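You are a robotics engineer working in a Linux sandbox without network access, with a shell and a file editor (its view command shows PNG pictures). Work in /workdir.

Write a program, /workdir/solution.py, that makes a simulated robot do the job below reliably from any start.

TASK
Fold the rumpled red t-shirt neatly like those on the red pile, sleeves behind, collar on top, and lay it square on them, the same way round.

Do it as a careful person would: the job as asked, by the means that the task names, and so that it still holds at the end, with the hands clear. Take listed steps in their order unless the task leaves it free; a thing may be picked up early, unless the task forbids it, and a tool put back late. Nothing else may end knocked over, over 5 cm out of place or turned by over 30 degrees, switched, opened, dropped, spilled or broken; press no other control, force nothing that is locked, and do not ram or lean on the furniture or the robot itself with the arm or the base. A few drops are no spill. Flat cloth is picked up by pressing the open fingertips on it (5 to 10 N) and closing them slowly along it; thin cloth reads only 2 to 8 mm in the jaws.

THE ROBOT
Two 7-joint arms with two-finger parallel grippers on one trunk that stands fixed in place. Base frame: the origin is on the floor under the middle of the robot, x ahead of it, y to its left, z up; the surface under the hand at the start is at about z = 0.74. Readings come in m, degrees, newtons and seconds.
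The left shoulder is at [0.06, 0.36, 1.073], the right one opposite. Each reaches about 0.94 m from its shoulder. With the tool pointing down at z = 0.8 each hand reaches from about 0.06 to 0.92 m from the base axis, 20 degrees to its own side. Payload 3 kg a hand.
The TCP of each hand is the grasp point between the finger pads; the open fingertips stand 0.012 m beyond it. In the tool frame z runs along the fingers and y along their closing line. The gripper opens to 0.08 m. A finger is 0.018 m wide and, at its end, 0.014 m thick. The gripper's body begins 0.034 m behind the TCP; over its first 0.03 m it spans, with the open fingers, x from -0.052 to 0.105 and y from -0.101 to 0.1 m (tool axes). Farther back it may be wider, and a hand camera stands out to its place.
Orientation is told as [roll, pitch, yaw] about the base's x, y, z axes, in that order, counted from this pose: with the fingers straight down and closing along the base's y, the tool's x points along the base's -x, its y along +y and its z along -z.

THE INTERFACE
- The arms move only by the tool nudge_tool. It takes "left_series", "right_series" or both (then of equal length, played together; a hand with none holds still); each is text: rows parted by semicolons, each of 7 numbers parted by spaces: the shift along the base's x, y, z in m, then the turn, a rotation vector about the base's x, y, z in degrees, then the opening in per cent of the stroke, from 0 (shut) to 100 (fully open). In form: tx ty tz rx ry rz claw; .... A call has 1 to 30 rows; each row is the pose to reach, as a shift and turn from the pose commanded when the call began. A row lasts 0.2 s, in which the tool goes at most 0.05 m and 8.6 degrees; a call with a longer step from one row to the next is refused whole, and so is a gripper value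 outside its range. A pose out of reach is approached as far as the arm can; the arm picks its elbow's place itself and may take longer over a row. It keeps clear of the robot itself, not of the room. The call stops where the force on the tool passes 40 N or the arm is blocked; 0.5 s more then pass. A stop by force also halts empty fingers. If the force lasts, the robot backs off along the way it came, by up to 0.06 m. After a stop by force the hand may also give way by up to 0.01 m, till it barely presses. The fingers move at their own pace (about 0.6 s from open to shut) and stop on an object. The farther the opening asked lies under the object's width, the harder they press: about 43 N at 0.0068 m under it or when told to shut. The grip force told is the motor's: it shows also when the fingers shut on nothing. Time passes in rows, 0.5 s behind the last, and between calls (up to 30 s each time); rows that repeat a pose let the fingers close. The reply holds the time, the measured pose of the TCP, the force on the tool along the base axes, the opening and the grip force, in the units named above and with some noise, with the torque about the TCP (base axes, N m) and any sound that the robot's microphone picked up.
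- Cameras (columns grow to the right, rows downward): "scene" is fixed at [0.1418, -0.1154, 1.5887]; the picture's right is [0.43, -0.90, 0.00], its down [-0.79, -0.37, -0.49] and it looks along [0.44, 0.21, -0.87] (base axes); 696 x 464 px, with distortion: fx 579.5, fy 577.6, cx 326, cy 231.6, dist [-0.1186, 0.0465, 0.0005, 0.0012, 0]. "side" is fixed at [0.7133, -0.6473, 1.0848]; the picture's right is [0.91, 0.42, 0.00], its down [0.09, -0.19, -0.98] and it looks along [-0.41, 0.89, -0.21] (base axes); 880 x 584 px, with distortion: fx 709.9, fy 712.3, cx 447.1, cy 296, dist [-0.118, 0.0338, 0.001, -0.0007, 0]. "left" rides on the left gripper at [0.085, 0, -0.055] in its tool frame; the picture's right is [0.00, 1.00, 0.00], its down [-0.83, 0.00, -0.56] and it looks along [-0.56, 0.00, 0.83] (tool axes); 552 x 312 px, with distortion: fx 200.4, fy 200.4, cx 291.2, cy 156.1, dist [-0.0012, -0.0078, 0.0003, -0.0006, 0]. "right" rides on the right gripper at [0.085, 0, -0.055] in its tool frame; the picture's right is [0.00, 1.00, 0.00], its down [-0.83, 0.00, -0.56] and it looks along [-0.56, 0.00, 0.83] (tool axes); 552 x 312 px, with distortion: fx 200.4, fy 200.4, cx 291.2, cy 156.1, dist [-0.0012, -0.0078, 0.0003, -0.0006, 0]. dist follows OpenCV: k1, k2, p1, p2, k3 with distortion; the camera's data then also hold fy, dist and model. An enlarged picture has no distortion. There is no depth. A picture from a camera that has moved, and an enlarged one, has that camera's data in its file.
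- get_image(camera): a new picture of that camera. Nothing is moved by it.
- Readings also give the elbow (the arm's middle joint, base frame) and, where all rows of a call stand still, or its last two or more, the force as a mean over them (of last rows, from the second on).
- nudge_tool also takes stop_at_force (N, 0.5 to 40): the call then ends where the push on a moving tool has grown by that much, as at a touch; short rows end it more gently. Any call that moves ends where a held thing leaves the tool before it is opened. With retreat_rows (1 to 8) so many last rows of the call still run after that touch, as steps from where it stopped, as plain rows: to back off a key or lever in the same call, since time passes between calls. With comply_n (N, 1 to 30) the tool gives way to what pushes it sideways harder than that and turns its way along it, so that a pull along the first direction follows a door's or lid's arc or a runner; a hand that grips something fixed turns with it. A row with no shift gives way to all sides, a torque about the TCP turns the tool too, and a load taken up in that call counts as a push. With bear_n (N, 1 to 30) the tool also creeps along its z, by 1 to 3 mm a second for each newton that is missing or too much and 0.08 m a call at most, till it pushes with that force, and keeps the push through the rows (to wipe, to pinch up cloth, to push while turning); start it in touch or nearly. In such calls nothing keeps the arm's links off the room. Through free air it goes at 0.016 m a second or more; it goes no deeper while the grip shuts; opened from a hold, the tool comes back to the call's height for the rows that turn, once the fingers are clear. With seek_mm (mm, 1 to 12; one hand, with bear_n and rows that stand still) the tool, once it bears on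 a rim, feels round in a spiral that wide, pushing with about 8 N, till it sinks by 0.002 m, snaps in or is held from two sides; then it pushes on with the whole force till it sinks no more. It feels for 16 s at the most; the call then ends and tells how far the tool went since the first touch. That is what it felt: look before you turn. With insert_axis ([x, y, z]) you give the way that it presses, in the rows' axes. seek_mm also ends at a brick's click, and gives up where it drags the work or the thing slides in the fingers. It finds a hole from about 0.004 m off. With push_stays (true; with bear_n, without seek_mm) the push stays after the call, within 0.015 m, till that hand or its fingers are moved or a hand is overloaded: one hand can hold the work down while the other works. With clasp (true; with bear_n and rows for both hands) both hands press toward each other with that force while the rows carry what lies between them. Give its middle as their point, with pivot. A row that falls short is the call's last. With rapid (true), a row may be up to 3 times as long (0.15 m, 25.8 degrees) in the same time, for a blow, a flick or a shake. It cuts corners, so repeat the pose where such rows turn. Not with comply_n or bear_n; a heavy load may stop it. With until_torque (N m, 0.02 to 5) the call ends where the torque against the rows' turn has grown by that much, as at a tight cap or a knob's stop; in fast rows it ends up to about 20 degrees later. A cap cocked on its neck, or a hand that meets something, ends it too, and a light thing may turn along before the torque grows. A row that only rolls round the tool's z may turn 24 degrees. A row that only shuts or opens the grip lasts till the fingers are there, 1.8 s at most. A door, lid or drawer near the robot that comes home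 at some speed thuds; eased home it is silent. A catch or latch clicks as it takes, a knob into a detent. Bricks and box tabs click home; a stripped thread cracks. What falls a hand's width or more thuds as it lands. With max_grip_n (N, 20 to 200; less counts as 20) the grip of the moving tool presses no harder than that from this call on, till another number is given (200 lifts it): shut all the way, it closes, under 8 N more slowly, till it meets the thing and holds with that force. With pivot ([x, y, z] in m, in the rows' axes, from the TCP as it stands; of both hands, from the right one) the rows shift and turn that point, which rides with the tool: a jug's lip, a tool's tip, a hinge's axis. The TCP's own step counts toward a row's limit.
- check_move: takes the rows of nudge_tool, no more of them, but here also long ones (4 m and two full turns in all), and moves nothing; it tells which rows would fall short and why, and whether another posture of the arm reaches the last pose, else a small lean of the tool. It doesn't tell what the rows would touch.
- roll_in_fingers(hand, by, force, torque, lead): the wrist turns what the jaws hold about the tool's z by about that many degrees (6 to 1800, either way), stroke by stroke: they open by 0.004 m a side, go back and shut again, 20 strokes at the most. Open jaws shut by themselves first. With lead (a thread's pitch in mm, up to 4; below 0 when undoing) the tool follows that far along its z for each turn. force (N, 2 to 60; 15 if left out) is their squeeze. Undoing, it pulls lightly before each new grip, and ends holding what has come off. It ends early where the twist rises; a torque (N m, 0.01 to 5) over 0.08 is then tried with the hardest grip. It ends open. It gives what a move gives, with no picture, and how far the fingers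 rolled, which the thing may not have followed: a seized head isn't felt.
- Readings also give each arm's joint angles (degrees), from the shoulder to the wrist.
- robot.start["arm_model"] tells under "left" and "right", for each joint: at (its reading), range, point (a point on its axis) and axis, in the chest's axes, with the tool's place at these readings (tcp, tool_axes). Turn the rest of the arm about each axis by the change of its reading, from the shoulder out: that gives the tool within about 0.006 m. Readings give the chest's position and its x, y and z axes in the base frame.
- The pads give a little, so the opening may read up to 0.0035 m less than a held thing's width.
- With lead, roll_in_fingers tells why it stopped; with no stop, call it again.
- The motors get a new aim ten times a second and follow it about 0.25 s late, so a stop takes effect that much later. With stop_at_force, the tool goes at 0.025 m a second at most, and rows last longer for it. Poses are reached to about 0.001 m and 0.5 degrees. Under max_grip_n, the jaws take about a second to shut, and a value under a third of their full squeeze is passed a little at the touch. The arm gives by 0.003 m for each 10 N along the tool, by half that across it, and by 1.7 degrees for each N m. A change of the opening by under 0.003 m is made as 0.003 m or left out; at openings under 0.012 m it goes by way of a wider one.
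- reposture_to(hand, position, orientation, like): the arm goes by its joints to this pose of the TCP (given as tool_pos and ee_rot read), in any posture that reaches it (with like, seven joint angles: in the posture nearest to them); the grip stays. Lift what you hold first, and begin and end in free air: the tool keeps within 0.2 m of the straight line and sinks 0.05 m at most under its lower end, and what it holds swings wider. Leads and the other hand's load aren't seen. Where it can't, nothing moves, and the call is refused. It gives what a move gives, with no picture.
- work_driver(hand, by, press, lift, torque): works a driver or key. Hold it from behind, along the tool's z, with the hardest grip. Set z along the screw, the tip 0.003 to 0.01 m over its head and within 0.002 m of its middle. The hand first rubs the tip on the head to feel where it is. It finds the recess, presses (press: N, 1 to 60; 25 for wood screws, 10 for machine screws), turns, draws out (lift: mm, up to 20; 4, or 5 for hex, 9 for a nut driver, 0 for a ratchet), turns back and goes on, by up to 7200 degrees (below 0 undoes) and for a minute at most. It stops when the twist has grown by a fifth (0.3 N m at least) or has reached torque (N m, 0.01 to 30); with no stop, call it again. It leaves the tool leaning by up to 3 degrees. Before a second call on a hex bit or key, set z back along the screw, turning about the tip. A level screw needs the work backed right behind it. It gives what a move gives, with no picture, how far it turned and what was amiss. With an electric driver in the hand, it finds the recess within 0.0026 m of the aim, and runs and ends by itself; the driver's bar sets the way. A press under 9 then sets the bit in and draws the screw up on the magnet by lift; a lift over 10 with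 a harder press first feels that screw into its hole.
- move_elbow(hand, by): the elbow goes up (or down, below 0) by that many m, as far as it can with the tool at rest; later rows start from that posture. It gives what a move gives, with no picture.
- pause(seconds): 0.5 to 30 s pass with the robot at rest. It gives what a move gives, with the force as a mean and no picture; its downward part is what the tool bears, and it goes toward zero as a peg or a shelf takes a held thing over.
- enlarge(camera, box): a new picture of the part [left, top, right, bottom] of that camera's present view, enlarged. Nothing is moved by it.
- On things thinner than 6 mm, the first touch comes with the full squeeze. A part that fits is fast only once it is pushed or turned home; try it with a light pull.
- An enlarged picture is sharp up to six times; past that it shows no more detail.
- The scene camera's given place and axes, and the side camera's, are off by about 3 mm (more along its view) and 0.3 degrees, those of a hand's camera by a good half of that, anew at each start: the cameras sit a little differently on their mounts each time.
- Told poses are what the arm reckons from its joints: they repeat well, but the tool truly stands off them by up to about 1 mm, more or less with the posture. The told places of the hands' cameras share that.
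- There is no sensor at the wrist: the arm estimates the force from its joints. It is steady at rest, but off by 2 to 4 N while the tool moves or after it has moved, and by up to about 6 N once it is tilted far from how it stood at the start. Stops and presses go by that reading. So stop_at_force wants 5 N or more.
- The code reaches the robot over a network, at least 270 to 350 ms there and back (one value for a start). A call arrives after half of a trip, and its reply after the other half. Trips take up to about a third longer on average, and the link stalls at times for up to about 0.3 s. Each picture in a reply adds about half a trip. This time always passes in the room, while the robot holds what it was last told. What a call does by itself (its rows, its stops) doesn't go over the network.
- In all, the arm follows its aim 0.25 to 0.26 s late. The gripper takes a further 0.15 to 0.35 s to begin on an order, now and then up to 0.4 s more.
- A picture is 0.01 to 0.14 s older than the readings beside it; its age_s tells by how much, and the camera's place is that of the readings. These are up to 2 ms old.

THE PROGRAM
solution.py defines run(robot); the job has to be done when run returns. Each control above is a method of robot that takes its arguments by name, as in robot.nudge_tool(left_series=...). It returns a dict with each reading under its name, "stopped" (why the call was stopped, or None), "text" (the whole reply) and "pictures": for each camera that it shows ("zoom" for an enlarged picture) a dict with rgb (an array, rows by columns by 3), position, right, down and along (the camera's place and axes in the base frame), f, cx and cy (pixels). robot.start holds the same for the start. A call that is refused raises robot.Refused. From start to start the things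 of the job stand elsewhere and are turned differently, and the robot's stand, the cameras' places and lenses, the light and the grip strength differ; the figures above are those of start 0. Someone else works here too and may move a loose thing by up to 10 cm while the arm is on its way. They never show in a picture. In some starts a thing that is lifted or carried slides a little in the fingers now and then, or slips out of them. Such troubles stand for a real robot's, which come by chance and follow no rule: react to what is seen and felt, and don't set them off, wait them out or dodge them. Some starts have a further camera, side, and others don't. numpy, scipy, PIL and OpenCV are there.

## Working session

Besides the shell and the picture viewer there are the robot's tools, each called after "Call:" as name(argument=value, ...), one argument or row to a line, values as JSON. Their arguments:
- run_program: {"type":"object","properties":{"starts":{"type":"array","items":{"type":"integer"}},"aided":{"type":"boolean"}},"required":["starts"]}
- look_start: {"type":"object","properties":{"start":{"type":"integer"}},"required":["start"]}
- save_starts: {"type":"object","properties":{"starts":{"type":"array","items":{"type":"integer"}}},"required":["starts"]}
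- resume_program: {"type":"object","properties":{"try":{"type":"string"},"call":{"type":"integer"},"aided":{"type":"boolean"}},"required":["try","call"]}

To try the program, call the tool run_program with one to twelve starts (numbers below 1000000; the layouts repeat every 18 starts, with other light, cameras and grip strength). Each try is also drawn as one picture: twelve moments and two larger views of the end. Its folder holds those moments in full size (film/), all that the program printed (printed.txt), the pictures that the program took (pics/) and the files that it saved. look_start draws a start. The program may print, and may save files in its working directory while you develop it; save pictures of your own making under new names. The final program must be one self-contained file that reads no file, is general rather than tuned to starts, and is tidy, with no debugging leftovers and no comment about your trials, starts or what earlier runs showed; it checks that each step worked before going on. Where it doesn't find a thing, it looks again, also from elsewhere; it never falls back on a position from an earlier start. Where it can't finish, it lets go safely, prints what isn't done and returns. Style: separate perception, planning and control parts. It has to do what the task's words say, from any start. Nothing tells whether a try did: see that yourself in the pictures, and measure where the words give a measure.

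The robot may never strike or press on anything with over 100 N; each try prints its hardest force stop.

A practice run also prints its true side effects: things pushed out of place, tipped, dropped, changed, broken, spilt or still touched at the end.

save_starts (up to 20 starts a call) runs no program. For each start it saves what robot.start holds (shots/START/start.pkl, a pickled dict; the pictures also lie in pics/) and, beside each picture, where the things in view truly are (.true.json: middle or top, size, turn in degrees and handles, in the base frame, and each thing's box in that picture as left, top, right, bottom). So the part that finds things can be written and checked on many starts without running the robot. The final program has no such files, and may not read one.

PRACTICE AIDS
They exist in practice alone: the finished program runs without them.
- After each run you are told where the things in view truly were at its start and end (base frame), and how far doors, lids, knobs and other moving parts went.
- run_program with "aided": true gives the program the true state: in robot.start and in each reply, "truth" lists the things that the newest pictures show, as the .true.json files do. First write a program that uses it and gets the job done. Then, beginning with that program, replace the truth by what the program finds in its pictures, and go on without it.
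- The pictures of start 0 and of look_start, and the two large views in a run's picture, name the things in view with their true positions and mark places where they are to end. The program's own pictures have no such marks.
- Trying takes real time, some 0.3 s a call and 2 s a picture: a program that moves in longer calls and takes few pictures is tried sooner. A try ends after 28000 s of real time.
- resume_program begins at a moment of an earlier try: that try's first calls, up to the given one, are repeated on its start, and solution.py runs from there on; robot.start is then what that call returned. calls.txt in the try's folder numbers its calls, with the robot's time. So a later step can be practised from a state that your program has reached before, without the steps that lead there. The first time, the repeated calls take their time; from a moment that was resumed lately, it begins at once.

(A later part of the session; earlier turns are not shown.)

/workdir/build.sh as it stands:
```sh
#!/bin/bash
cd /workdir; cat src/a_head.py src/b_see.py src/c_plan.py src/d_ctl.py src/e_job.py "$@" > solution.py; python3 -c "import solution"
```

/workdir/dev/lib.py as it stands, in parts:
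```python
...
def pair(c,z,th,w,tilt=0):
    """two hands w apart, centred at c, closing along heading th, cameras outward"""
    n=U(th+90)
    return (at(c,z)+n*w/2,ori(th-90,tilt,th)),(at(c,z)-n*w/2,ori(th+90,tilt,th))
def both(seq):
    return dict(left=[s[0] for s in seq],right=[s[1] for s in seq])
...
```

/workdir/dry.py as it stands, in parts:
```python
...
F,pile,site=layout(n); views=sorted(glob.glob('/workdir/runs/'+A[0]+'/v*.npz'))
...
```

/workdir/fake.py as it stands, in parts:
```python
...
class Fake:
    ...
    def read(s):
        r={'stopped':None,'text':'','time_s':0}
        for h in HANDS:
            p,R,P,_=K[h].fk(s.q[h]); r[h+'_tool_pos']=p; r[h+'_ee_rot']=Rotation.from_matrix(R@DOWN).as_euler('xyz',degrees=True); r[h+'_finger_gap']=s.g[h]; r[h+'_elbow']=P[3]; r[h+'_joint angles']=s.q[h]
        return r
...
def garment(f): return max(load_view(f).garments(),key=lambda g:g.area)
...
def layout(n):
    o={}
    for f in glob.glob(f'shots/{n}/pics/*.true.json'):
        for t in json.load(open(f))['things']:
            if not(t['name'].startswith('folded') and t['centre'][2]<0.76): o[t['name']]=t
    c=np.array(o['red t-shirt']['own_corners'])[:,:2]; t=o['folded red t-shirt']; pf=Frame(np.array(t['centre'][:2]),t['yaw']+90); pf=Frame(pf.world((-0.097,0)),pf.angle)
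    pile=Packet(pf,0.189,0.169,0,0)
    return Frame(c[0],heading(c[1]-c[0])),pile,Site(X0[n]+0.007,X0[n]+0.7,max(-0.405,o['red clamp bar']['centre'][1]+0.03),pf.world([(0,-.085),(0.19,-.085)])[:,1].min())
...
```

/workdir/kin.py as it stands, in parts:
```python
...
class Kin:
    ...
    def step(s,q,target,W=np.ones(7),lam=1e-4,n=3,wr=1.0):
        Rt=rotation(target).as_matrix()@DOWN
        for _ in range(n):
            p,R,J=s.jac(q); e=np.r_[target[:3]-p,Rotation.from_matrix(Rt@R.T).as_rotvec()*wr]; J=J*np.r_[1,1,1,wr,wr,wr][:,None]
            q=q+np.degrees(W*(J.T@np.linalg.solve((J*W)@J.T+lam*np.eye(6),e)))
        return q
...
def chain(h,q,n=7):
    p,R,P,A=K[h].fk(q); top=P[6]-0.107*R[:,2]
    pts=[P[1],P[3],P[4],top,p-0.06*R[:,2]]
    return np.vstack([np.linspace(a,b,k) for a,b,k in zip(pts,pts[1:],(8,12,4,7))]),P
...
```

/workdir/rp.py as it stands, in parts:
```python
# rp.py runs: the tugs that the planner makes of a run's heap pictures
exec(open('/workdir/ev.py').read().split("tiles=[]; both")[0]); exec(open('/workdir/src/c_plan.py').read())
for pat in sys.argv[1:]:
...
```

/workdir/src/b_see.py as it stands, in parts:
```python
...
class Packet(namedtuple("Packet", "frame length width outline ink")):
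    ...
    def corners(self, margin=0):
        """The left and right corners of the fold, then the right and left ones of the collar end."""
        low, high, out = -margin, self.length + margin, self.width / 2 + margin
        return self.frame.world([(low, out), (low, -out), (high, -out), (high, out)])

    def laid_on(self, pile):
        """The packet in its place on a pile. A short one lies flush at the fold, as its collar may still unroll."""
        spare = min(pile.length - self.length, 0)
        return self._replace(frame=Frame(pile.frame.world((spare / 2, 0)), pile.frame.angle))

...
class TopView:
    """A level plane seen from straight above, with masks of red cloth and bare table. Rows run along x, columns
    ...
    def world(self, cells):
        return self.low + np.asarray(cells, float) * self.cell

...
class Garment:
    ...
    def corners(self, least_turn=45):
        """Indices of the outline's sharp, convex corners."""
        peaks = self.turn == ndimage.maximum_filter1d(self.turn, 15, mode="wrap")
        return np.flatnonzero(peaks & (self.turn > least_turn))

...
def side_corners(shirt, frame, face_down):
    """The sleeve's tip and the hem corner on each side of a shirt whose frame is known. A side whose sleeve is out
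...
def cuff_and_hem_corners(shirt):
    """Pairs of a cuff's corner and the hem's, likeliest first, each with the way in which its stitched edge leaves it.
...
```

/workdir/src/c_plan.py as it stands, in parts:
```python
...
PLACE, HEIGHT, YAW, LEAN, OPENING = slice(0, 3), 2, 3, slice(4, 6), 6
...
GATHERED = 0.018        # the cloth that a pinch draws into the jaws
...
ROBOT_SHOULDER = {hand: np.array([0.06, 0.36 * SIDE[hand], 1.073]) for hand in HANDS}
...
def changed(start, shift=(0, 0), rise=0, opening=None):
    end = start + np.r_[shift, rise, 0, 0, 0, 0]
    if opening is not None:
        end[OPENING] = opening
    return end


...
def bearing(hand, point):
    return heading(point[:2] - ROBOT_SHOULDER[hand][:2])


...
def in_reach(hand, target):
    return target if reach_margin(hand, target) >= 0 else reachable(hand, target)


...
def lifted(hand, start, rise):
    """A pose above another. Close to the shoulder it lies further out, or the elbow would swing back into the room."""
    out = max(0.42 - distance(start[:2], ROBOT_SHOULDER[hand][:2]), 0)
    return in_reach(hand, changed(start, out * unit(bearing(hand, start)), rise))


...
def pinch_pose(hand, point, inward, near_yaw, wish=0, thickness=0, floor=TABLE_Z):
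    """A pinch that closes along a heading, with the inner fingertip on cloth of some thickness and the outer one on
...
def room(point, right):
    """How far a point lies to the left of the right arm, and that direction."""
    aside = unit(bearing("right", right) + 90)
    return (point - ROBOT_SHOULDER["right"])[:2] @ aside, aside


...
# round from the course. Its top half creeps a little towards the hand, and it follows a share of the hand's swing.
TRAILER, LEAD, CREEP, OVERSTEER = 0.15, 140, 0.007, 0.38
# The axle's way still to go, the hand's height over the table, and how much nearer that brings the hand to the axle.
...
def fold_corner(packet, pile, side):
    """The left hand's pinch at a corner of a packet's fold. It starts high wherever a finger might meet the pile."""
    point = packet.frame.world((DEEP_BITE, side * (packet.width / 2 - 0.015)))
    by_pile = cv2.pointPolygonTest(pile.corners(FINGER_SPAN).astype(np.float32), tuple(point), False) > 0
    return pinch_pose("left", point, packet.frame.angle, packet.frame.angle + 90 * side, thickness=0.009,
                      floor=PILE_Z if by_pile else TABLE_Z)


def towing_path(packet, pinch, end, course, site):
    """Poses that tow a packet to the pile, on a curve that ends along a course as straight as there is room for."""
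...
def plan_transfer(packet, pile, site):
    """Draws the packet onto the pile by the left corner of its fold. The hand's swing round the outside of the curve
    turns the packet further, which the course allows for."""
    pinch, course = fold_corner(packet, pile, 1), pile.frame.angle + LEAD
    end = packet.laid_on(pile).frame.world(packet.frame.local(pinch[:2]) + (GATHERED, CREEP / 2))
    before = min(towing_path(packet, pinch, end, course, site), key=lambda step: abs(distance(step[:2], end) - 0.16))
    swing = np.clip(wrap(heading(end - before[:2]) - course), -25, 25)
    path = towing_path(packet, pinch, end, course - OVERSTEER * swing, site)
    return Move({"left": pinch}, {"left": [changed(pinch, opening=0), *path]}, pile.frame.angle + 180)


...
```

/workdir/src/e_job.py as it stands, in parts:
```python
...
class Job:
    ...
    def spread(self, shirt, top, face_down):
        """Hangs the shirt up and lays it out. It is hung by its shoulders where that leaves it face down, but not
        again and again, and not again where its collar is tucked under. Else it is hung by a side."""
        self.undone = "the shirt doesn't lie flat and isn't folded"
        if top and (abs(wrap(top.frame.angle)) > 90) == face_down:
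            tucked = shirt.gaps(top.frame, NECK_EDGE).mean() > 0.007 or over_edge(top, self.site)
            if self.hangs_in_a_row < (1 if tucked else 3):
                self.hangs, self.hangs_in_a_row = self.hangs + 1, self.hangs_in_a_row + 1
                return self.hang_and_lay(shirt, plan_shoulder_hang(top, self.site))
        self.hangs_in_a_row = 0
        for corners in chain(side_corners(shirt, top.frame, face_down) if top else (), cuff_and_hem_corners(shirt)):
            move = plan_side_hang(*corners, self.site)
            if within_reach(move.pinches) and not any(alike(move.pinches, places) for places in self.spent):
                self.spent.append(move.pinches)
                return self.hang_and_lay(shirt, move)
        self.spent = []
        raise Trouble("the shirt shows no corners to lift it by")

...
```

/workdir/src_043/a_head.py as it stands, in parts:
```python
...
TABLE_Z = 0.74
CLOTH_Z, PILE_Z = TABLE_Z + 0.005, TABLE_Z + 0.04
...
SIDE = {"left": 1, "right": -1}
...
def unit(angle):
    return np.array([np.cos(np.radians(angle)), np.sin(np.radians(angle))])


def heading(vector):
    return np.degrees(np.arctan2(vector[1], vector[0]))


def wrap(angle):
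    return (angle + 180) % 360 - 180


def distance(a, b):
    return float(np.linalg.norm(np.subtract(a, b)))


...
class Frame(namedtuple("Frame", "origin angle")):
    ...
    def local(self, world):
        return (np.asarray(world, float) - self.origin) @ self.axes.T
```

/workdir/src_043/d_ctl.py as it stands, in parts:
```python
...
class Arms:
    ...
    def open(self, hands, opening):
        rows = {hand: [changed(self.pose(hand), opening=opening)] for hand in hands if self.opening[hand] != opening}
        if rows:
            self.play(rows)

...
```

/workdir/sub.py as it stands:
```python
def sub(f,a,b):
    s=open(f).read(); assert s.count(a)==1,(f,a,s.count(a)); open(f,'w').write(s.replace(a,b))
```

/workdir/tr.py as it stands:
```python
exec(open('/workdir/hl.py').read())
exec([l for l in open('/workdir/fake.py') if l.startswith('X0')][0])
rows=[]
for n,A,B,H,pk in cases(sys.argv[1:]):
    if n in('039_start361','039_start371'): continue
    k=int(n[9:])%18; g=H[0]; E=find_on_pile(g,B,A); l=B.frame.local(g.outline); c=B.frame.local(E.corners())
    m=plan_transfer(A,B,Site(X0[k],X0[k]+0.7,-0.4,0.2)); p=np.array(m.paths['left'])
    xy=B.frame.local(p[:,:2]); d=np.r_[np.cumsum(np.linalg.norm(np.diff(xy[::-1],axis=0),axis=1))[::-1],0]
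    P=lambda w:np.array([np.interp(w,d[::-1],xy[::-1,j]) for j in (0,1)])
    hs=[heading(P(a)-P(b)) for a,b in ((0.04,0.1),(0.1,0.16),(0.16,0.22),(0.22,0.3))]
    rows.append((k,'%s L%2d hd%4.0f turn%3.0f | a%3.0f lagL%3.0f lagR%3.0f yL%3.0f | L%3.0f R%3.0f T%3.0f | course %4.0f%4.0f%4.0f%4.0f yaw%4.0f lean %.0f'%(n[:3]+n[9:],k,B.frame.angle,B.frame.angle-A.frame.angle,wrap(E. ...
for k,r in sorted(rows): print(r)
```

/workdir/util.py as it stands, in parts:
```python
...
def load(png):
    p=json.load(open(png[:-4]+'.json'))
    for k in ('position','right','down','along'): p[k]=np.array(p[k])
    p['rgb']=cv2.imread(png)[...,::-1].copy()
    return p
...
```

```bash
cd /workdir; cp -r src src_045; cat sub.py; python3 - <<'E'
exec(open('sub.py').read())
sub('src/c_plan.py',"0.007, 0.38","0.007, 0.22")
sub('src/c_plan.py','''    return pinch_pose("left", point, packet.frame.angle, packet.frame.angle + 90 * side, thickness=0.009,
                      floor=PILE_Z if by_pile else TABLE_Z)''','''    yaw = packet.frame.angle + 90 if side > 0 else bearing("left", point) - 45
    return pinch_pose("left", point, packet.frame.angle, yaw, thickness=0.009, floor=PILE_Z if by_pile else TABLE_Z)''')
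sub('src/c_plan.py','''    turns the packet further, which the course allows for."""
    pinch, course = fold_corner(packet, pile, 1), pile.frame.angle + LEAD
    end = packet.laid_on(pile).frame.world(packet.frame.local(pinch[:2]) + (GATHERED, CREEP / 2))
    before = min(towing_path(packet, pinch, end, course, site), key=lambda step: abs(distance(step[:2], end) - 0.16))
    swing = np.clip(wrap(heading(end - before[:2]) - course), -25, 25)
    path = towing_path(packet, pinch, end, course - OVERSTEER * swing, site)
''','''    turns the packet further, and a wrist at its limit turns it less; the course allows for both."""
    pinch, course = fold_corner(packet, pile, 1), pile.frame.angle + LEAD
    end = packet.laid_on(pile).frame.world(packet.frame.local(pinch[:2]) + (GATHERED + 0.003, CREEP / 2))
    trial = towing_path(packet, pinch, end, course, site)
    before = min(trial, key=lambda step: abs(distance(step[:2], end) - 0.16))
    unturned = wrap(pile.frame.angle - packet.frame.angle) - (trial[-1][YAW] - pinch[YAW])
    swing = np.clip(wrap(heading(end - before[:2]) - course) - unturned, -25, 25)
    path = towing_path(packet, pinch, end, course - OVERSTEER * swing, site)
''')
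E
cat hl.py; python3 tr.py '036_*' '043_*' '045_*' 2>&1 | cut -c1-130
```

```text
def sub(f,a,b):
    s=open(f).read(); assert s.count(a)==1,(f,a,s.count(a)); open(f,'w').write(s.replace(a,b))
import pickle,sys,glob,fnmatch
for f in ('a_head','b_see','c_plan'): exec(open(f'/workdir/src/{f}.py').read())
HEAPS=pickle.load(open('/tmp/heaps.pkl','rb'))
def G(z):
    v=TopView.__new__(TopView); v.low=z['low']; v.cell=0.001; v.rgb=z['rgb'].astype(np.float32); v.red=z['red']; v.table=z['table']; return v.garments()[0]
def cases(pats):
    for n,(a,b,h) in HEAPS.items():
        if any(fnmatch.fnmatch(n,p) for p in pats):
            A,B=measure_packet(G(a)),measure_packet(G(b))
            if A and B: yield n,A,B,[G(x) for x in h],G(a)
036342 L 0 hd   1 turn 47 | a  2 lagL  0 lagR  6 yL  2 | L 15 R -0 T 10 | course  150 154 140 122 yaw  88 lean 11
036343 L 1 hd  18 turn 69 | a  3 lagL -5 lagR  4 yL -2 | L  9 R  6 T  0 | course  150 156 143 120 yaw  87 lean 11
043379 L 1 hd  18 turn 66 | a  4 lagL -4 lagR  8 yL -1 | L 11 R  5 T 13 | course  151 157 143 119 yaw  87 lean 11
036344 L 2 hd -24 turn 26 | a  6 lagL-14 lagR  6 yL -5 | L 16 R 11 T 10 | course  146 147 138 133 yaw  89 lean 11
036345 L 3 hd  -1 turn 40 | a  2 lagL -2 lagR  5 yL -6 | L  4 R 16 T 14 | course  145 146 139 134 yaw  89 lean 11
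036346 L 4 hd -38 turn 10 | a  1 lagL 10 lagR 13 yL -9 | L  2 R 16 T 17 | course  140 140 140 140 yaw  90 lean 11
043383 L 5 hd -23 turn 27 | a  3 lagL -4 lagR  5 yL  0 | L  4 R -0 T  3 | course  143 144 139 137 yaw  89 lean 11
036348 L 6 hd  31 turn 73 | a  4 lagL-10 lagR  2 yL -6 | L 14 R  1 T  4 | course  154 163 149 118 yaw  77 lean 11
043384 L 6 hd  31 turn 76 | a  1 lagL  2 lagR  5 yL -4 | L  1 R 11 T  2 | course  155 163 150 119 yaw  77 lean 11
036349 L 7 hd  16 turn 52 | a 12 lagL  3 lagR 41 yL -6 | L 28 R  3 T 32 | course  166 156 124  84 yaw  86 lean 22
043385 L 7 hd  16 turn 46 | a  8 lagL -5 lagR 19 yL -3 | L 25 R  5 T 15 | course  166 156 124  84 yaw  86 lean 22
043386 L 8 hd  10 turn 61 | a -2 lagL  5 lagR -1 yL  1 | L  3 R 14 T  4 | course  148 151 139 127 yaw  88 lean 11
036351 L 9 hd  30 turn 76 | a  7 lagL  3 lagR 24 yL -5 | L 11 R -3 T 13 | course  153 161 148 115 yaw  87 lean 13
043387 L 9 hd  29 turn 74 | a  6 lagL -2 lagR 17 yL -1 | L 23 R  4 T 17 | course  152 160 147 115 yaw  87 lean 11
036352 L10 hd  -6 turn 39 | a  4 lagL -8 lagR  4 yL -4 | L 12 R  9 T  3 | course  145 146 138 134 yaw  89 lean 11
043389 L11 hd -11 turn 38 | a -1 lagL -5 lagR -7 yL  3 | L  3 R  2 T  3 | course  146 147 138 132 yaw  89 lean 11
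043390 L12 hd  -5 turn 44 | a  0 lagL -3 lagR -3 yL  3 | L  5 R  5 T -2 | course  146 147 138 133 yaw  89 lean 11
036355 L13 hd  27 turn 71 | a 12 lagL -7 lagR 32 yL -3 | L 26 R  4 T 24 | course  152 159 144 117 yaw  87 lean 11
043391 L13 hd  27 turn 76 | a  5 lagL -3 lagR 12 yL -2 | L  9 R  2 T  9 | course  152 159 146 118 yaw  87 lean 11
043392 L14 hd   7 turn 55 | a  7 lagL -4 lagR 18 yL -5 | L 15 R 11 T 17 | course  147 150 138 129 yaw  88 lean 11
036357 L15 hd -10 turn 35 | a  1 lagL -9 lagR -6 yL  0 | L  4 R  7 T -1 | course  144 144 139 136 yaw  89 lean 11
036358 L16 hd  10 turn 54 | a  2 lagL  0 lagR  7 yL -2 | L  9 R  6 T 16 | course  151 155 141 126 yaw  81 lean 11
043394 L16 hd  10 turn 56 | a  3 lagL -5 lagR  5 yL -3 | L 12 R 13 T  6 | course  151 155 141 125 yaw  81 lean 11
043395 L17 hd -20 turn 24 | a  2 lagL -1 lagR  6 yL -5 | L  6 R 13 T  9 | course  143 144 139 137 yaw  89 lean 11
```

```bash
cd /workdir; python3 - <<'E'
import sys; sys.argv=['x']
exec(open('fake.py').read().split("if __name__")[0])
for f in sorted(glob.glob('runs/043_*/v02.npz'))[:5]+['runs/045_start414/v11.npz','runs/045_start414/v12.npz','runs/045_start421/v07.npz','runs/045_start421/v19.npz','runs/045_start410/v11.npz','runs/045_start416/v11.npz','runs/045_start427/v13.npz','runs/045_start410/v12.npz','runs/045_start421/v37.npz','runs/045_start421/v30.npz']:
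    g=garment(f); c=g.corners()
    print(f[5:],len(c),[round(distance(a.point,b.point),3) for a,b in cuff_and_hem_corners(g)][:9], 'max %.3f'%max(distance(g.outline[i],g.outline[j]) for i in c for j in c))
E
```

```text
043_start379/v02.npz 7 [0.247, 0.189, 0.187, 0.216, 0.18, 0.187, 0.192, 0.199, 0.229] max 0.266
043_start383/v02.npz 7 [0.247, 0.151, 0.191, 0.188, 0.151, 0.219, 0.258, 0.151, 0.191] max 0.266
043_start384/v02.npz 7 [0.245, 0.15, 0.188, 0.15, 0.186, 0.215, 0.178, 0.186, 0.256] max 0.263
043_start385/v02.npz 7 [0.248, 0.151, 0.187, 0.187, 0.151, 0.215, 0.18, 0.187, 0.192] max 0.265
043_start386/v02.npz 7 [0.244, 0.15, 0.189, 0.186, 0.15, 0.219, 0.255, 0.15, 0.189] max 0.263
045_start414/v11.npz 6 [0.195, 0.18, 0.192, 0.195, 0.152, 0.193, 0.24, 0.193, 0.171] max 0.250
045_start414/v12.npz 3 [0.182, 0.201, 0.182] max 0.201
045_start421/v07.npz 4 [0.179, 0.252, 0.179, 0.179, 0.205, 0.231] max 0.252
045_start421/v19.npz 5 [0.23, 0.173, 0.162, 0.197, 0.173, 0.237, 0.173, 0.197, 0.173] max 0.245
045_start410/v11.npz 4 [0.173, 0.194, 0.173, 0.173, 0.172, 0.172, 0.194, 0.224] max 0.246
045_start416/v11.npz 4 [0.156, 0.176, 0.156, 0.176, 0.166, 0.166, 0.176, 0.176, 0.24] max 0.253
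045_start427/v13.npz 5 [0.158, 0.182, 0.17, 0.182, 0.177, 0.201, 0.158, 0.177, 0.25] max 0.250
045_start410/v12.npz 6 [0.206, 0.227, 0.164, 0.328, 0.227, 0.293, 0.164, 0.282, 0.328] max 0.339
045_start421/v37.npz 6 [0.203, 0.255, 0.254, 0.153, 0.178, 0.217, 0.236, 0.203, 0.238] max 0.349
045_start421/v30.npz 6 [0.295, 0.2, 0.283, 0.278, 0.283, 0.155, 0.309, 0.309, 0.155] max 0.411
```

```bash
cd /workdir; python3 - <<'E'
exec(open('sub.py').read())
sub('src/e_job.py','''        again and again, and not again where its collar is tucked under. Else it is hung by a side."""''','''        again and again, and not again where its collar is tucked under. Else it is hung by a side, if possible by
        corners that leave room between the hands."""''')
sub('src/e_job.py','''        for corners in chain(side_corners(shirt, top.frame, face_down) if top else (), cuff_and_hem_corners(shirt)):
''','''        pairs = chain(side_corners(shirt, top.frame, face_down) if top else (), cuff_and_hem_corners(shirt))
        for corners in sorted(pairs, key=lambda pair: distance(pair[0].point, pair[1].point) < 0.225):
''')
E
./build.sh dev/dbg.py; awk 'length>120' src/*.py; python3 fake.py 2>&1 | grep -v '^[0-9]' | grep -i 'tug\|takeoff\|transfer\|rror' ; python3 fake.py 2>&1 | grep -c '!'
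```

```text
  !tug-1   gap 0.596 WH ey 0.36 ty 0.47 err 0.000 lim 4 l4 low 0.077
  !takeoff gap 0.351 WH ey 0.36 ty 0.49 err 0.000 lim 5 l4 low 0.069
  !tug1    gap 0.426 WH ey 0.35 ty 0.33 err 0.000 lim -36 l7 low 0.082
17
```

```bash
cd /workdir; python3 fake.py 2>&1 | grep -B1 '!' | cut -c1-120; python3 fake.py -v 16 3 2>&1 | grep -A1 'tug\|takeoff'
```

```text
3 [ 0.26  0.96 -0.4   0.3 ] lay1 [ 0.35  -0.025] 20 lay2 [0.395 0.15 ] 135
  !tug-1   gap 0.596 WH ey 0.36 ty 0.47 err 0.000 lim 4 l4 low 0.077
--
6 [ 0.26  0.96 -0.4   0.23] lay1 [ 0.35  -0.025] 20 lay2 [0.395 0.08 ] 135
  !pass1   gap 0.215 HH ey 0.37 ty 0.43 err 0.000 lim 23 l2 low 0.011
7 [ 0.46  1.16 -0.4   0.29] lay1 [ 0.415 -0.05 ] 20 lay2 [0.475 0.04 ] 149
  !reset0  gap 0.181 HW ey 0.37 ty 0.43 err 0.000 lim 23 l2 low 0.011
  !reset1  gap 0.151 WF ey 0.38 ty 0.43 err 0.000 lim 23 l2 low 0.011
  !side1   gap 0.176 WF ey 0.38 ty 0.43 err 0.000 lim 34 l4 low 0.024
8 [ 0.26  0.96 -0.4   0.18] lay1 [ 0.35 -0.06] 20 lay2 [0.395 0.035] 135
  !pass1   gap 0.195 HW ey 0.33 ty 0.37 err 0.000 lim 26 r2 low 0.012
9 [ 0.36  1.06 -0.32  0.31] lay1 [ 0.41 -0.03] 20 lay2 [0.455 0.16 ] 135
  !reset0  gap 0.215 HW ey 0.37 ty 0.43 err 0.000 lim 25 r2 low 0.012
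  !reset1  gap 0.221 WF ey 0.38 ty 0.43 err 0.000 lim 26 l2 low 0.012
  !pass1   gap 0.215 HH ey 0.37 ty 0.43 err 0.000 lim 27 r2 low 0.012
10 [ 0.36  1.06 -0.4   0.3 ] lay1 [ 0.41 -0.03] 20 lay2 [0.455 0.15 ] 135
  !reset0  gap 0.219 HW ey 0.37 ty 0.43 err 0.000 lim 26 r2 low 0.012
  !reset1  gap 0.219 WF ey 0.38 ty 0.43 err 0.000 lim 26 l2 low 0.012
--
12 [ 0.26  0.96 -0.37  0.33] lay1 [ 0.35  -0.025] 20 lay2 [0.395 0.17 ] 135
  !takeoff gap 0.351 WH ey 0.36 ty 0.49 err 0.000 lim 5 l4 low 0.069
--
16 [ 0.31  1.   -0.4   0.11] lay1 [ 0.36 -0.13] 20 lay2 [0.415 0.   ] 135
  !reset1  gap 0.179 WF ey 0.38 ty 0.43 err 0.000 lim 28 l2 low 0.024
  !tug1    gap 0.426 WH ey 0.35 ty 0.33 err 0.000 lim -36 l7 low 0.082
  !pass1   gap 0.214 HH ey 0.37 ty 0.43 err 0.000 lim 25 l2 low 0.011
17 [ 0.36  1.06 -0.4   0.19] lay1 [ 0.41 -0.05] 20 lay2 [0.455 0.04 ] 135
  !reset0  gap 0.239 WW ey 0.37 ty 0.43 err 0.000 lim 25 l2 low 0.011
  !reset1  gap 0.194 WF ey 0.38 ty 0.43 err 0.000 lim 25 l2 low 0.011
  !tug1    gap 0.426 WH ey 0.35 ty 0.33 err 0.000 lim -36 l7 low 0.082
[ 0.41  0.26  0.81 89.   10.74 -0.19 42.  ] 11
--
   tug-1   gap 0.426 WH ey 0.35 ty 0.28 err 0.000 lim 18 l4 low 0.082
[  0.43   0.15   0.81 -67.     9.89   4.2   42.  ] 11
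--
   takeoff gap 0.201 WH ey 0.35 ty 0.25 err 0.000 lim 17 l4 low 0.069
   look    gap 0.194 WH ey 0.35 ty 0.25 err 0.000 lim 34 r4 low 0.159
--
   tug1    gap 0.596 WH ey 0.39 ty 0.62 err 0.000 lim 6 l4 low 0.082
[ 0.38  0.45  0.81 32.    5.69 -9.11 42.  ] -1
--
  !tug-1   gap 0.596 WH ey 0.36 ty 0.47 err 0.000 lim 4 l4 low 0.077
[  0.37   0.33   0.81 -34.     1.86  11.7   42.  ] -1
--
   takeoff gap 0.324 WH ey 0.37 ty 0.44 err 0.000 lim 5 l4 low 0.062
   look    gap 0.324 WH ey 0.36 ty 0.42 err 0.000 lim 29 l4 low 0.159
```

```bash
cd /workdir; python3 - <<'E'
import cv2,numpy as np,glob,os
ims=[]
for n in (3,12,9,16):
    f=glob.glob(f'shots/{n}/pics/*scene.png')[0]; ims.append(cv2.resize(cv2.imread(f),(520,347)))
    f=glob.glob(f'shots/{n}/pics/*side.png'); ims.append(cv2.resize(cv2.imread(f[0]),(520,347)) if f else ims[-1]*0)
cv2.imwrite('view/a.png',np.vstack([np.hstack(ims[0::2]),np.hstack(ims[1::2])])[::1,::1])
E
python3 -c "
import cv2;i=cv2.imread('/workdir/view/a.png');cv2.imwrite('/workdir/view/a.png',cv2.resize(i,None,fx=.75,fy=.75,interpolation=cv2.INTER_AREA))"
```

```text
(no output)
```

View /workdir/view/a.png

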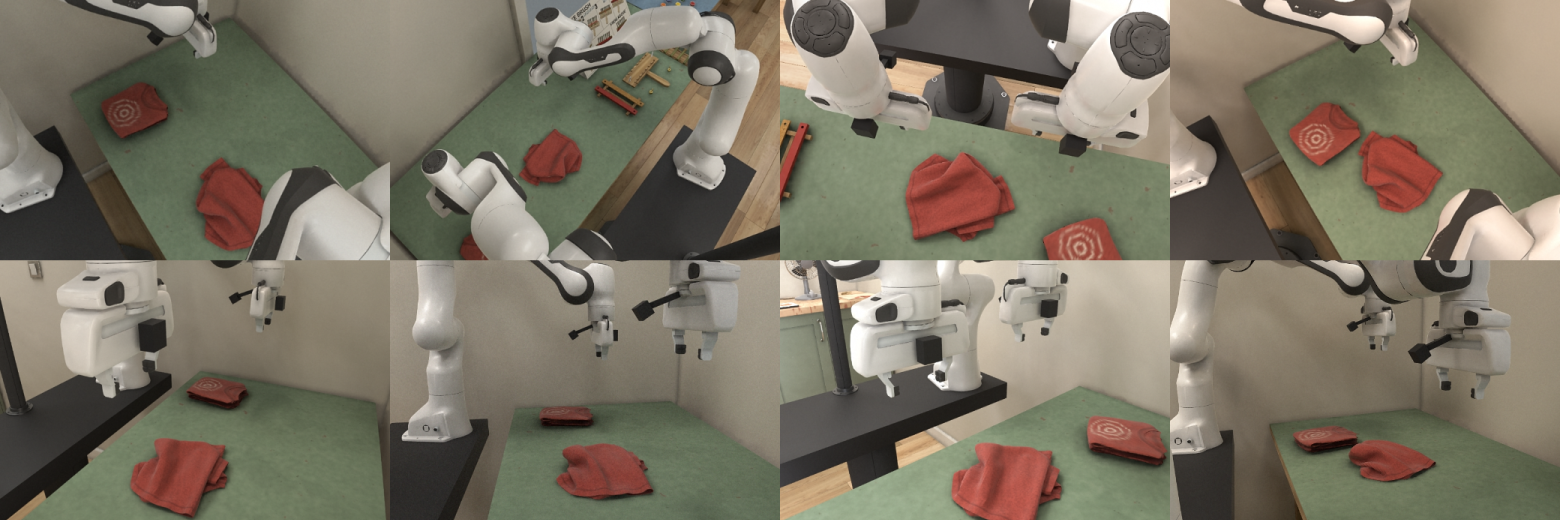

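```bash
cd /workdir; python3 - <<'E'
import sys; sys.argv=['x']
exec(open('fake.py').read().split("if __name__")[0])
for n in range(18):
    st=pickle.load(open(f'shots/{n}/start.pkl','rb')); F,pile,site=layout(n)
    out=[]
    for c,p in st['pictures'].items():
        v=TopView([p],TABLE_Z,(0.2,0.2),(1.1,0.8),0.0025); t=ndimage.binary_opening(v.table,iterations=2)
        col=t.sum(0)>20; out.append('%s %.3f'%(c[:2],0.2+0.0025*np.flatnonzero(col).max()) if col.any() else '')
    print(n,out,'pile ymax %.3f'%pile.corners()[:,1].max())
E
```

```text
0 ['sc 0.532', 'ri 0.528', 'le 0.800', 'si 0.522'] pile ymax 0.357
1 ['sc 0.578', 'ri 0.415', 'le 0.578', 'si 0.555'] pile ymax 0.492
2 ['sc 0.535', 'ri 0.438', 'le 0.528', 'si 0.530'] pile ymax 0.400
3 ['sc 0.590', 'ri 0.560', 'le 0.578', 'si 0.585'] pile ymax 0.473
4 ['sc 0.630', 'ri 0.532', 'le 0.630', 'si 0.633'] pile ymax 0.466
5 ['sc 0.568', 'ri 0.525', 'le 0.578', 'si 0.603'] pile ymax 0.469
6 ['sc 0.258', 'ri 0.565', 'le 0.578', 'si 0.588'] pile ymax 0.472
7 ['sc 0.565', 'ri 0.578', 'le 0.580', 'si 0.578'] pile ymax 0.502
8 ['sc 0.575', 'ri 0.502', 'le 0.580', 'si 0.590'] pile ymax 0.386
9 ['sc 0.643', 'ri 0.665', 'le 0.677', 'si 0.685'] pile ymax 0.549
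10 ['sc 0.325', 'ri 0.575', 'le 0.580', 'si 0.573'] pile ymax 0.486
11 ['sc 0.535', 'ri 0.380', 'le 0.530', 'si 0.532'] pile ymax 0.463
12 ['sc 0.633', 'ri 0.505', 'le 0.627', 'si 0.653'] pile ymax 0.518
13 ['sc 0.453', 'ri 0.505', 'le 0.578', 'si 0.590'] pile ymax 0.502
14 ['sc 0.518', 'ri 0.408', 'le 0.525', 'si 0.525'] pile ymax 0.433
15 ['sc 0.522', 'ri 0.440', 'le 0.522', 'si 0.525'] pile ymax 0.403
16 ['sc 0.535', 'ri 0.385', 'le 0.525', 'si 0.515'] pile ymax 0.315
17 ['sc 0.575', 'ri 0.505', 'le 0.575', 'si 0.600'] pile ymax 0.415
```

```bash
cd /workdir; python3 - <<'E'
exec(open('sub.py').read())
sub('src/c_plan.py','''    yaw = packet.frame.angle + 90 if side > 0 else bearing("left", point) - 45
    return pinch_pose("left", point, packet.frame.angle, yaw, thickness=0.009, floor=PILE_Z if by_pile else TABLE_Z)''','''    roll = -45 if side < 0 else 0 if distance(point, ROBOT_SHOULDER["left"][:2]) < 0.42 else 45
    return pinch_pose("left", point, packet.frame.angle, bearing("left", point) + roll, thickness=0.009,
                      floor=PILE_Z if by_pile else TABLE_Z)''')
sub('src/c_plan.py','''It starts high wherever a finger might meet the pile."""''','''It starts high wherever a finger might meet the pile. The
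    camera stands over the packet, unless that winds the wrist up close to the shoulder."""''')
E
./build.sh dev/dbg.py; awk 'length>120' src/*.py; python3 fake.py -v 2>&1 | grep 'tug\|takeoff\|transfer\|rror' | awk '{printf "%s ey%s ty%s lim%s%s | ", $1,$6,$8,$12,$13; if ($1 ~ /takeoff/) print ""}'; python3 dry.py 036_start349 | tail -3
```

```text
transfer ey0.37 ty0.43 lim27l7 | tug1 ey0.35 ty0.41 lim24l7 | tug-1 ey0.33 ty0.33 lim34l4 | takeoff ey0.32 ty0.30 lim29l4 | 
transfer ey0.38 ty0.51 lim22l7 | tug1 ey0.39 ty0.51 lim19l7 | tug-1 ey0.35 ty0.45 lim30l4 | takeoff ey0.35 ty0.41 lim25l4 | 
transfer ey0.37 ty0.48 lim34l4 | tug1 ey0.37 ty0.47 lim34r4 | tug-1 ey0.34 ty0.39 lim27l4 | takeoff ey0.34 ty0.39 lim21l4 | 
transfer ey0.39 ty0.57 lim6l4 | tug1 ey0.39 ty0.62 lim6l4 | !tug-1 ey0.36 ty0.47 lim4l4 | takeoff ey0.37 ty0.44 lim5l4 | 
transfer ey0.38 ty0.55 lim24l4 | tug1 ey0.38 ty0.55 lim23l4 | tug-1 ey0.37 ty0.48 lim6l4 | takeoff ey0.36 ty0.45 lim7l4 | 
transfer ey0.38 ty0.55 lim16l4 | tug1 ey0.38 ty0.55 lim15l4 | tug-1 ey0.36 ty0.46 lim6l4 | takeoff ey0.35 ty0.44 lim5l4 | 
transfer ey0.37 ty0.49 lim11l7 | tug1 ey0.38 ty0.52 lim14l4 | tug-1 ey0.35 ty0.42 lim30l4 | takeoff ey0.35 ty0.39 lim27l4 | 
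transfer ey0.39 ty0.53 lim26l7 | tug1 ey0.39 ty0.52 lim22l7 | tug-1 ey0.35 ty0.46 lim34r4 | takeoff ey0.33 ty0.43 lim34r4 | 
transfer ey0.37 ty0.43 lim6l4 | tug1 ey0.37 ty0.48 lim6l4 | tug-1 ey0.36 ty0.35 lim12l4 | takeoff ey0.36 ty0.32 lim13l4 | 
transfer ey0.39 ty0.56 lim16l7 | tug1 ey0.40 ty0.54 lim18l7 | tug-1 ey0.36 ty0.50 lim34r4 | takeoff ey0.35 ty0.46 lim34r4 | 
transfer ey0.39 ty0.55 lim14l4 | tug1 ey0.39 ty0.55 lim13l4 | tug-1 ey0.37 ty0.45 lim7l4 | takeoff ey0.36 ty0.45 lim8l4 | 
transfer ey0.38 ty0.54 lim13l4 | tug1 ey0.38 ty0.53 lim12l4 | tug-1 ey0.36 ty0.43 lim7l4 | takeoff ey0.36 ty0.42 lim6l4 | 
transfer ey0.40 ty0.60 lim10l4 | tug1 ey0.39 ty0.60 lim8l4 | tug-1 ey0.38 ty0.51 lim6l4 | !takeoff ey0.36 ty0.49 lim5l4 | 
transfer ey0.38 ty0.51 lim11l7 | tug1 ey0.39 ty0.50 lim12l7 | tug-1 ey0.35 ty0.45 lim30l4 | takeoff ey0.35 ty0.42 lim26l4 | 
transfer ey0.38 ty0.48 lim6l4 | tug1 ey0.39 ty0.50 lim6l4 | tug-1 ey0.36 ty0.40 lim6l4 | takeoff ey0.36 ty0.39 lim8l4 | 
transfer ey0.38 ty0.48 lim7l4 | tug1 ey0.38 ty0.52 lim5l4 | tug-1 ey0.38 ty0.39 lim5l4 | takeoff ey0.38 ty0.37 lim6l4 | 
transfer ey0.38 ty0.43 lim6l4 | tug1 ey0.35 ty0.39 lim6l4 | tug-1 ey0.35 ty0.28 lim18l4 | takeoff ey0.35 ty0.25 lim17l4 | 
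transfer ey0.37 ty0.49 lim19l4 | tug1 ey0.37 ty0.48 lim18l4 | tug-1 ey0.35 ty0.40 lim11l4 | takeoff ey0.35 ty0.40 lim8l4 | 
> plan_tug M[{l:(0.753 0.309 0.807 -62.454 9.525 4.968 42.000)} {l:l[(0.753 0.309 0.822 -62.454 9.525 4.968 0.
The shirt lies folded on the pile.
  !all     gap 0.160 HH ey 0.39 ty 0.53 err 0.000 lim 23 l2 low 0.011
```

```bash
cd /workdir; python3 - <<'E'
exec(open('sub.py').read())
sub('src/c_plan.py','''    """A pose above another. Close to the shoulder it lies further out, or the elbow would swing back into the room."""
    out = max(0.42 - distance(start[:2], ROBOT_SHOULDER[hand][:2]), 0)
    return in_reach(hand, changed(start, out * unit(bearing(hand, start)), rise))''','''    """A pose above another. Close to the shoulder it lies further ahead, or the elbow would swing into the room."""
    out = max(0.42 - distance(start[:2], ROBOT_SHOULDER[hand][:2]), 0)
    ahead = SIDE[hand] * min(SIDE[hand] * bearing(hand, start), 0)
    return in_reach(hand, changed(start, out * unit(ahead), rise))''')
E
./build.sh dev/dbg.py; awk 'length>120' src/*.py; python3 fake.py -v 3 11 12 10 2>&1 | grep 'tug\|takeoff\|transfer\|rror' | awk '{printf "%s ey%s ty%s lim%s%s | ", $1,$6,$8,$12,$13; if ($1 ~ /takeoff/) print ""}'
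```

```text
transfer ey0.39 ty0.53 lim6l4 | tug1 ey0.39 ty0.57 lim6l4 | !tug-1 ey0.36 ty0.47 lim4l4 | takeoff ey0.37 ty0.44 lim5l4 | 
transfer ey0.38 ty0.53 lim13l4 | tug1 ey0.38 ty0.52 lim12l4 | tug-1 ey0.36 ty0.43 lim7l4 | takeoff ey0.36 ty0.42 lim6l4 | 
transfer ey0.40 ty0.57 lim10l4 | tug1 ey0.40 ty0.57 lim8l4 | tug-1 ey0.38 ty0.51 lim6l4 | !takeoff ey0.36 ty0.49 lim5l4 | 
transfer ey0.39 ty0.54 lim14l4 | tug1 ey0.39 ty0.54 lim13l4 | tug-1 ey0.37 ty0.45 lim7l4 | takeoff ey0.36 ty0.45 lim8l4 | 
```

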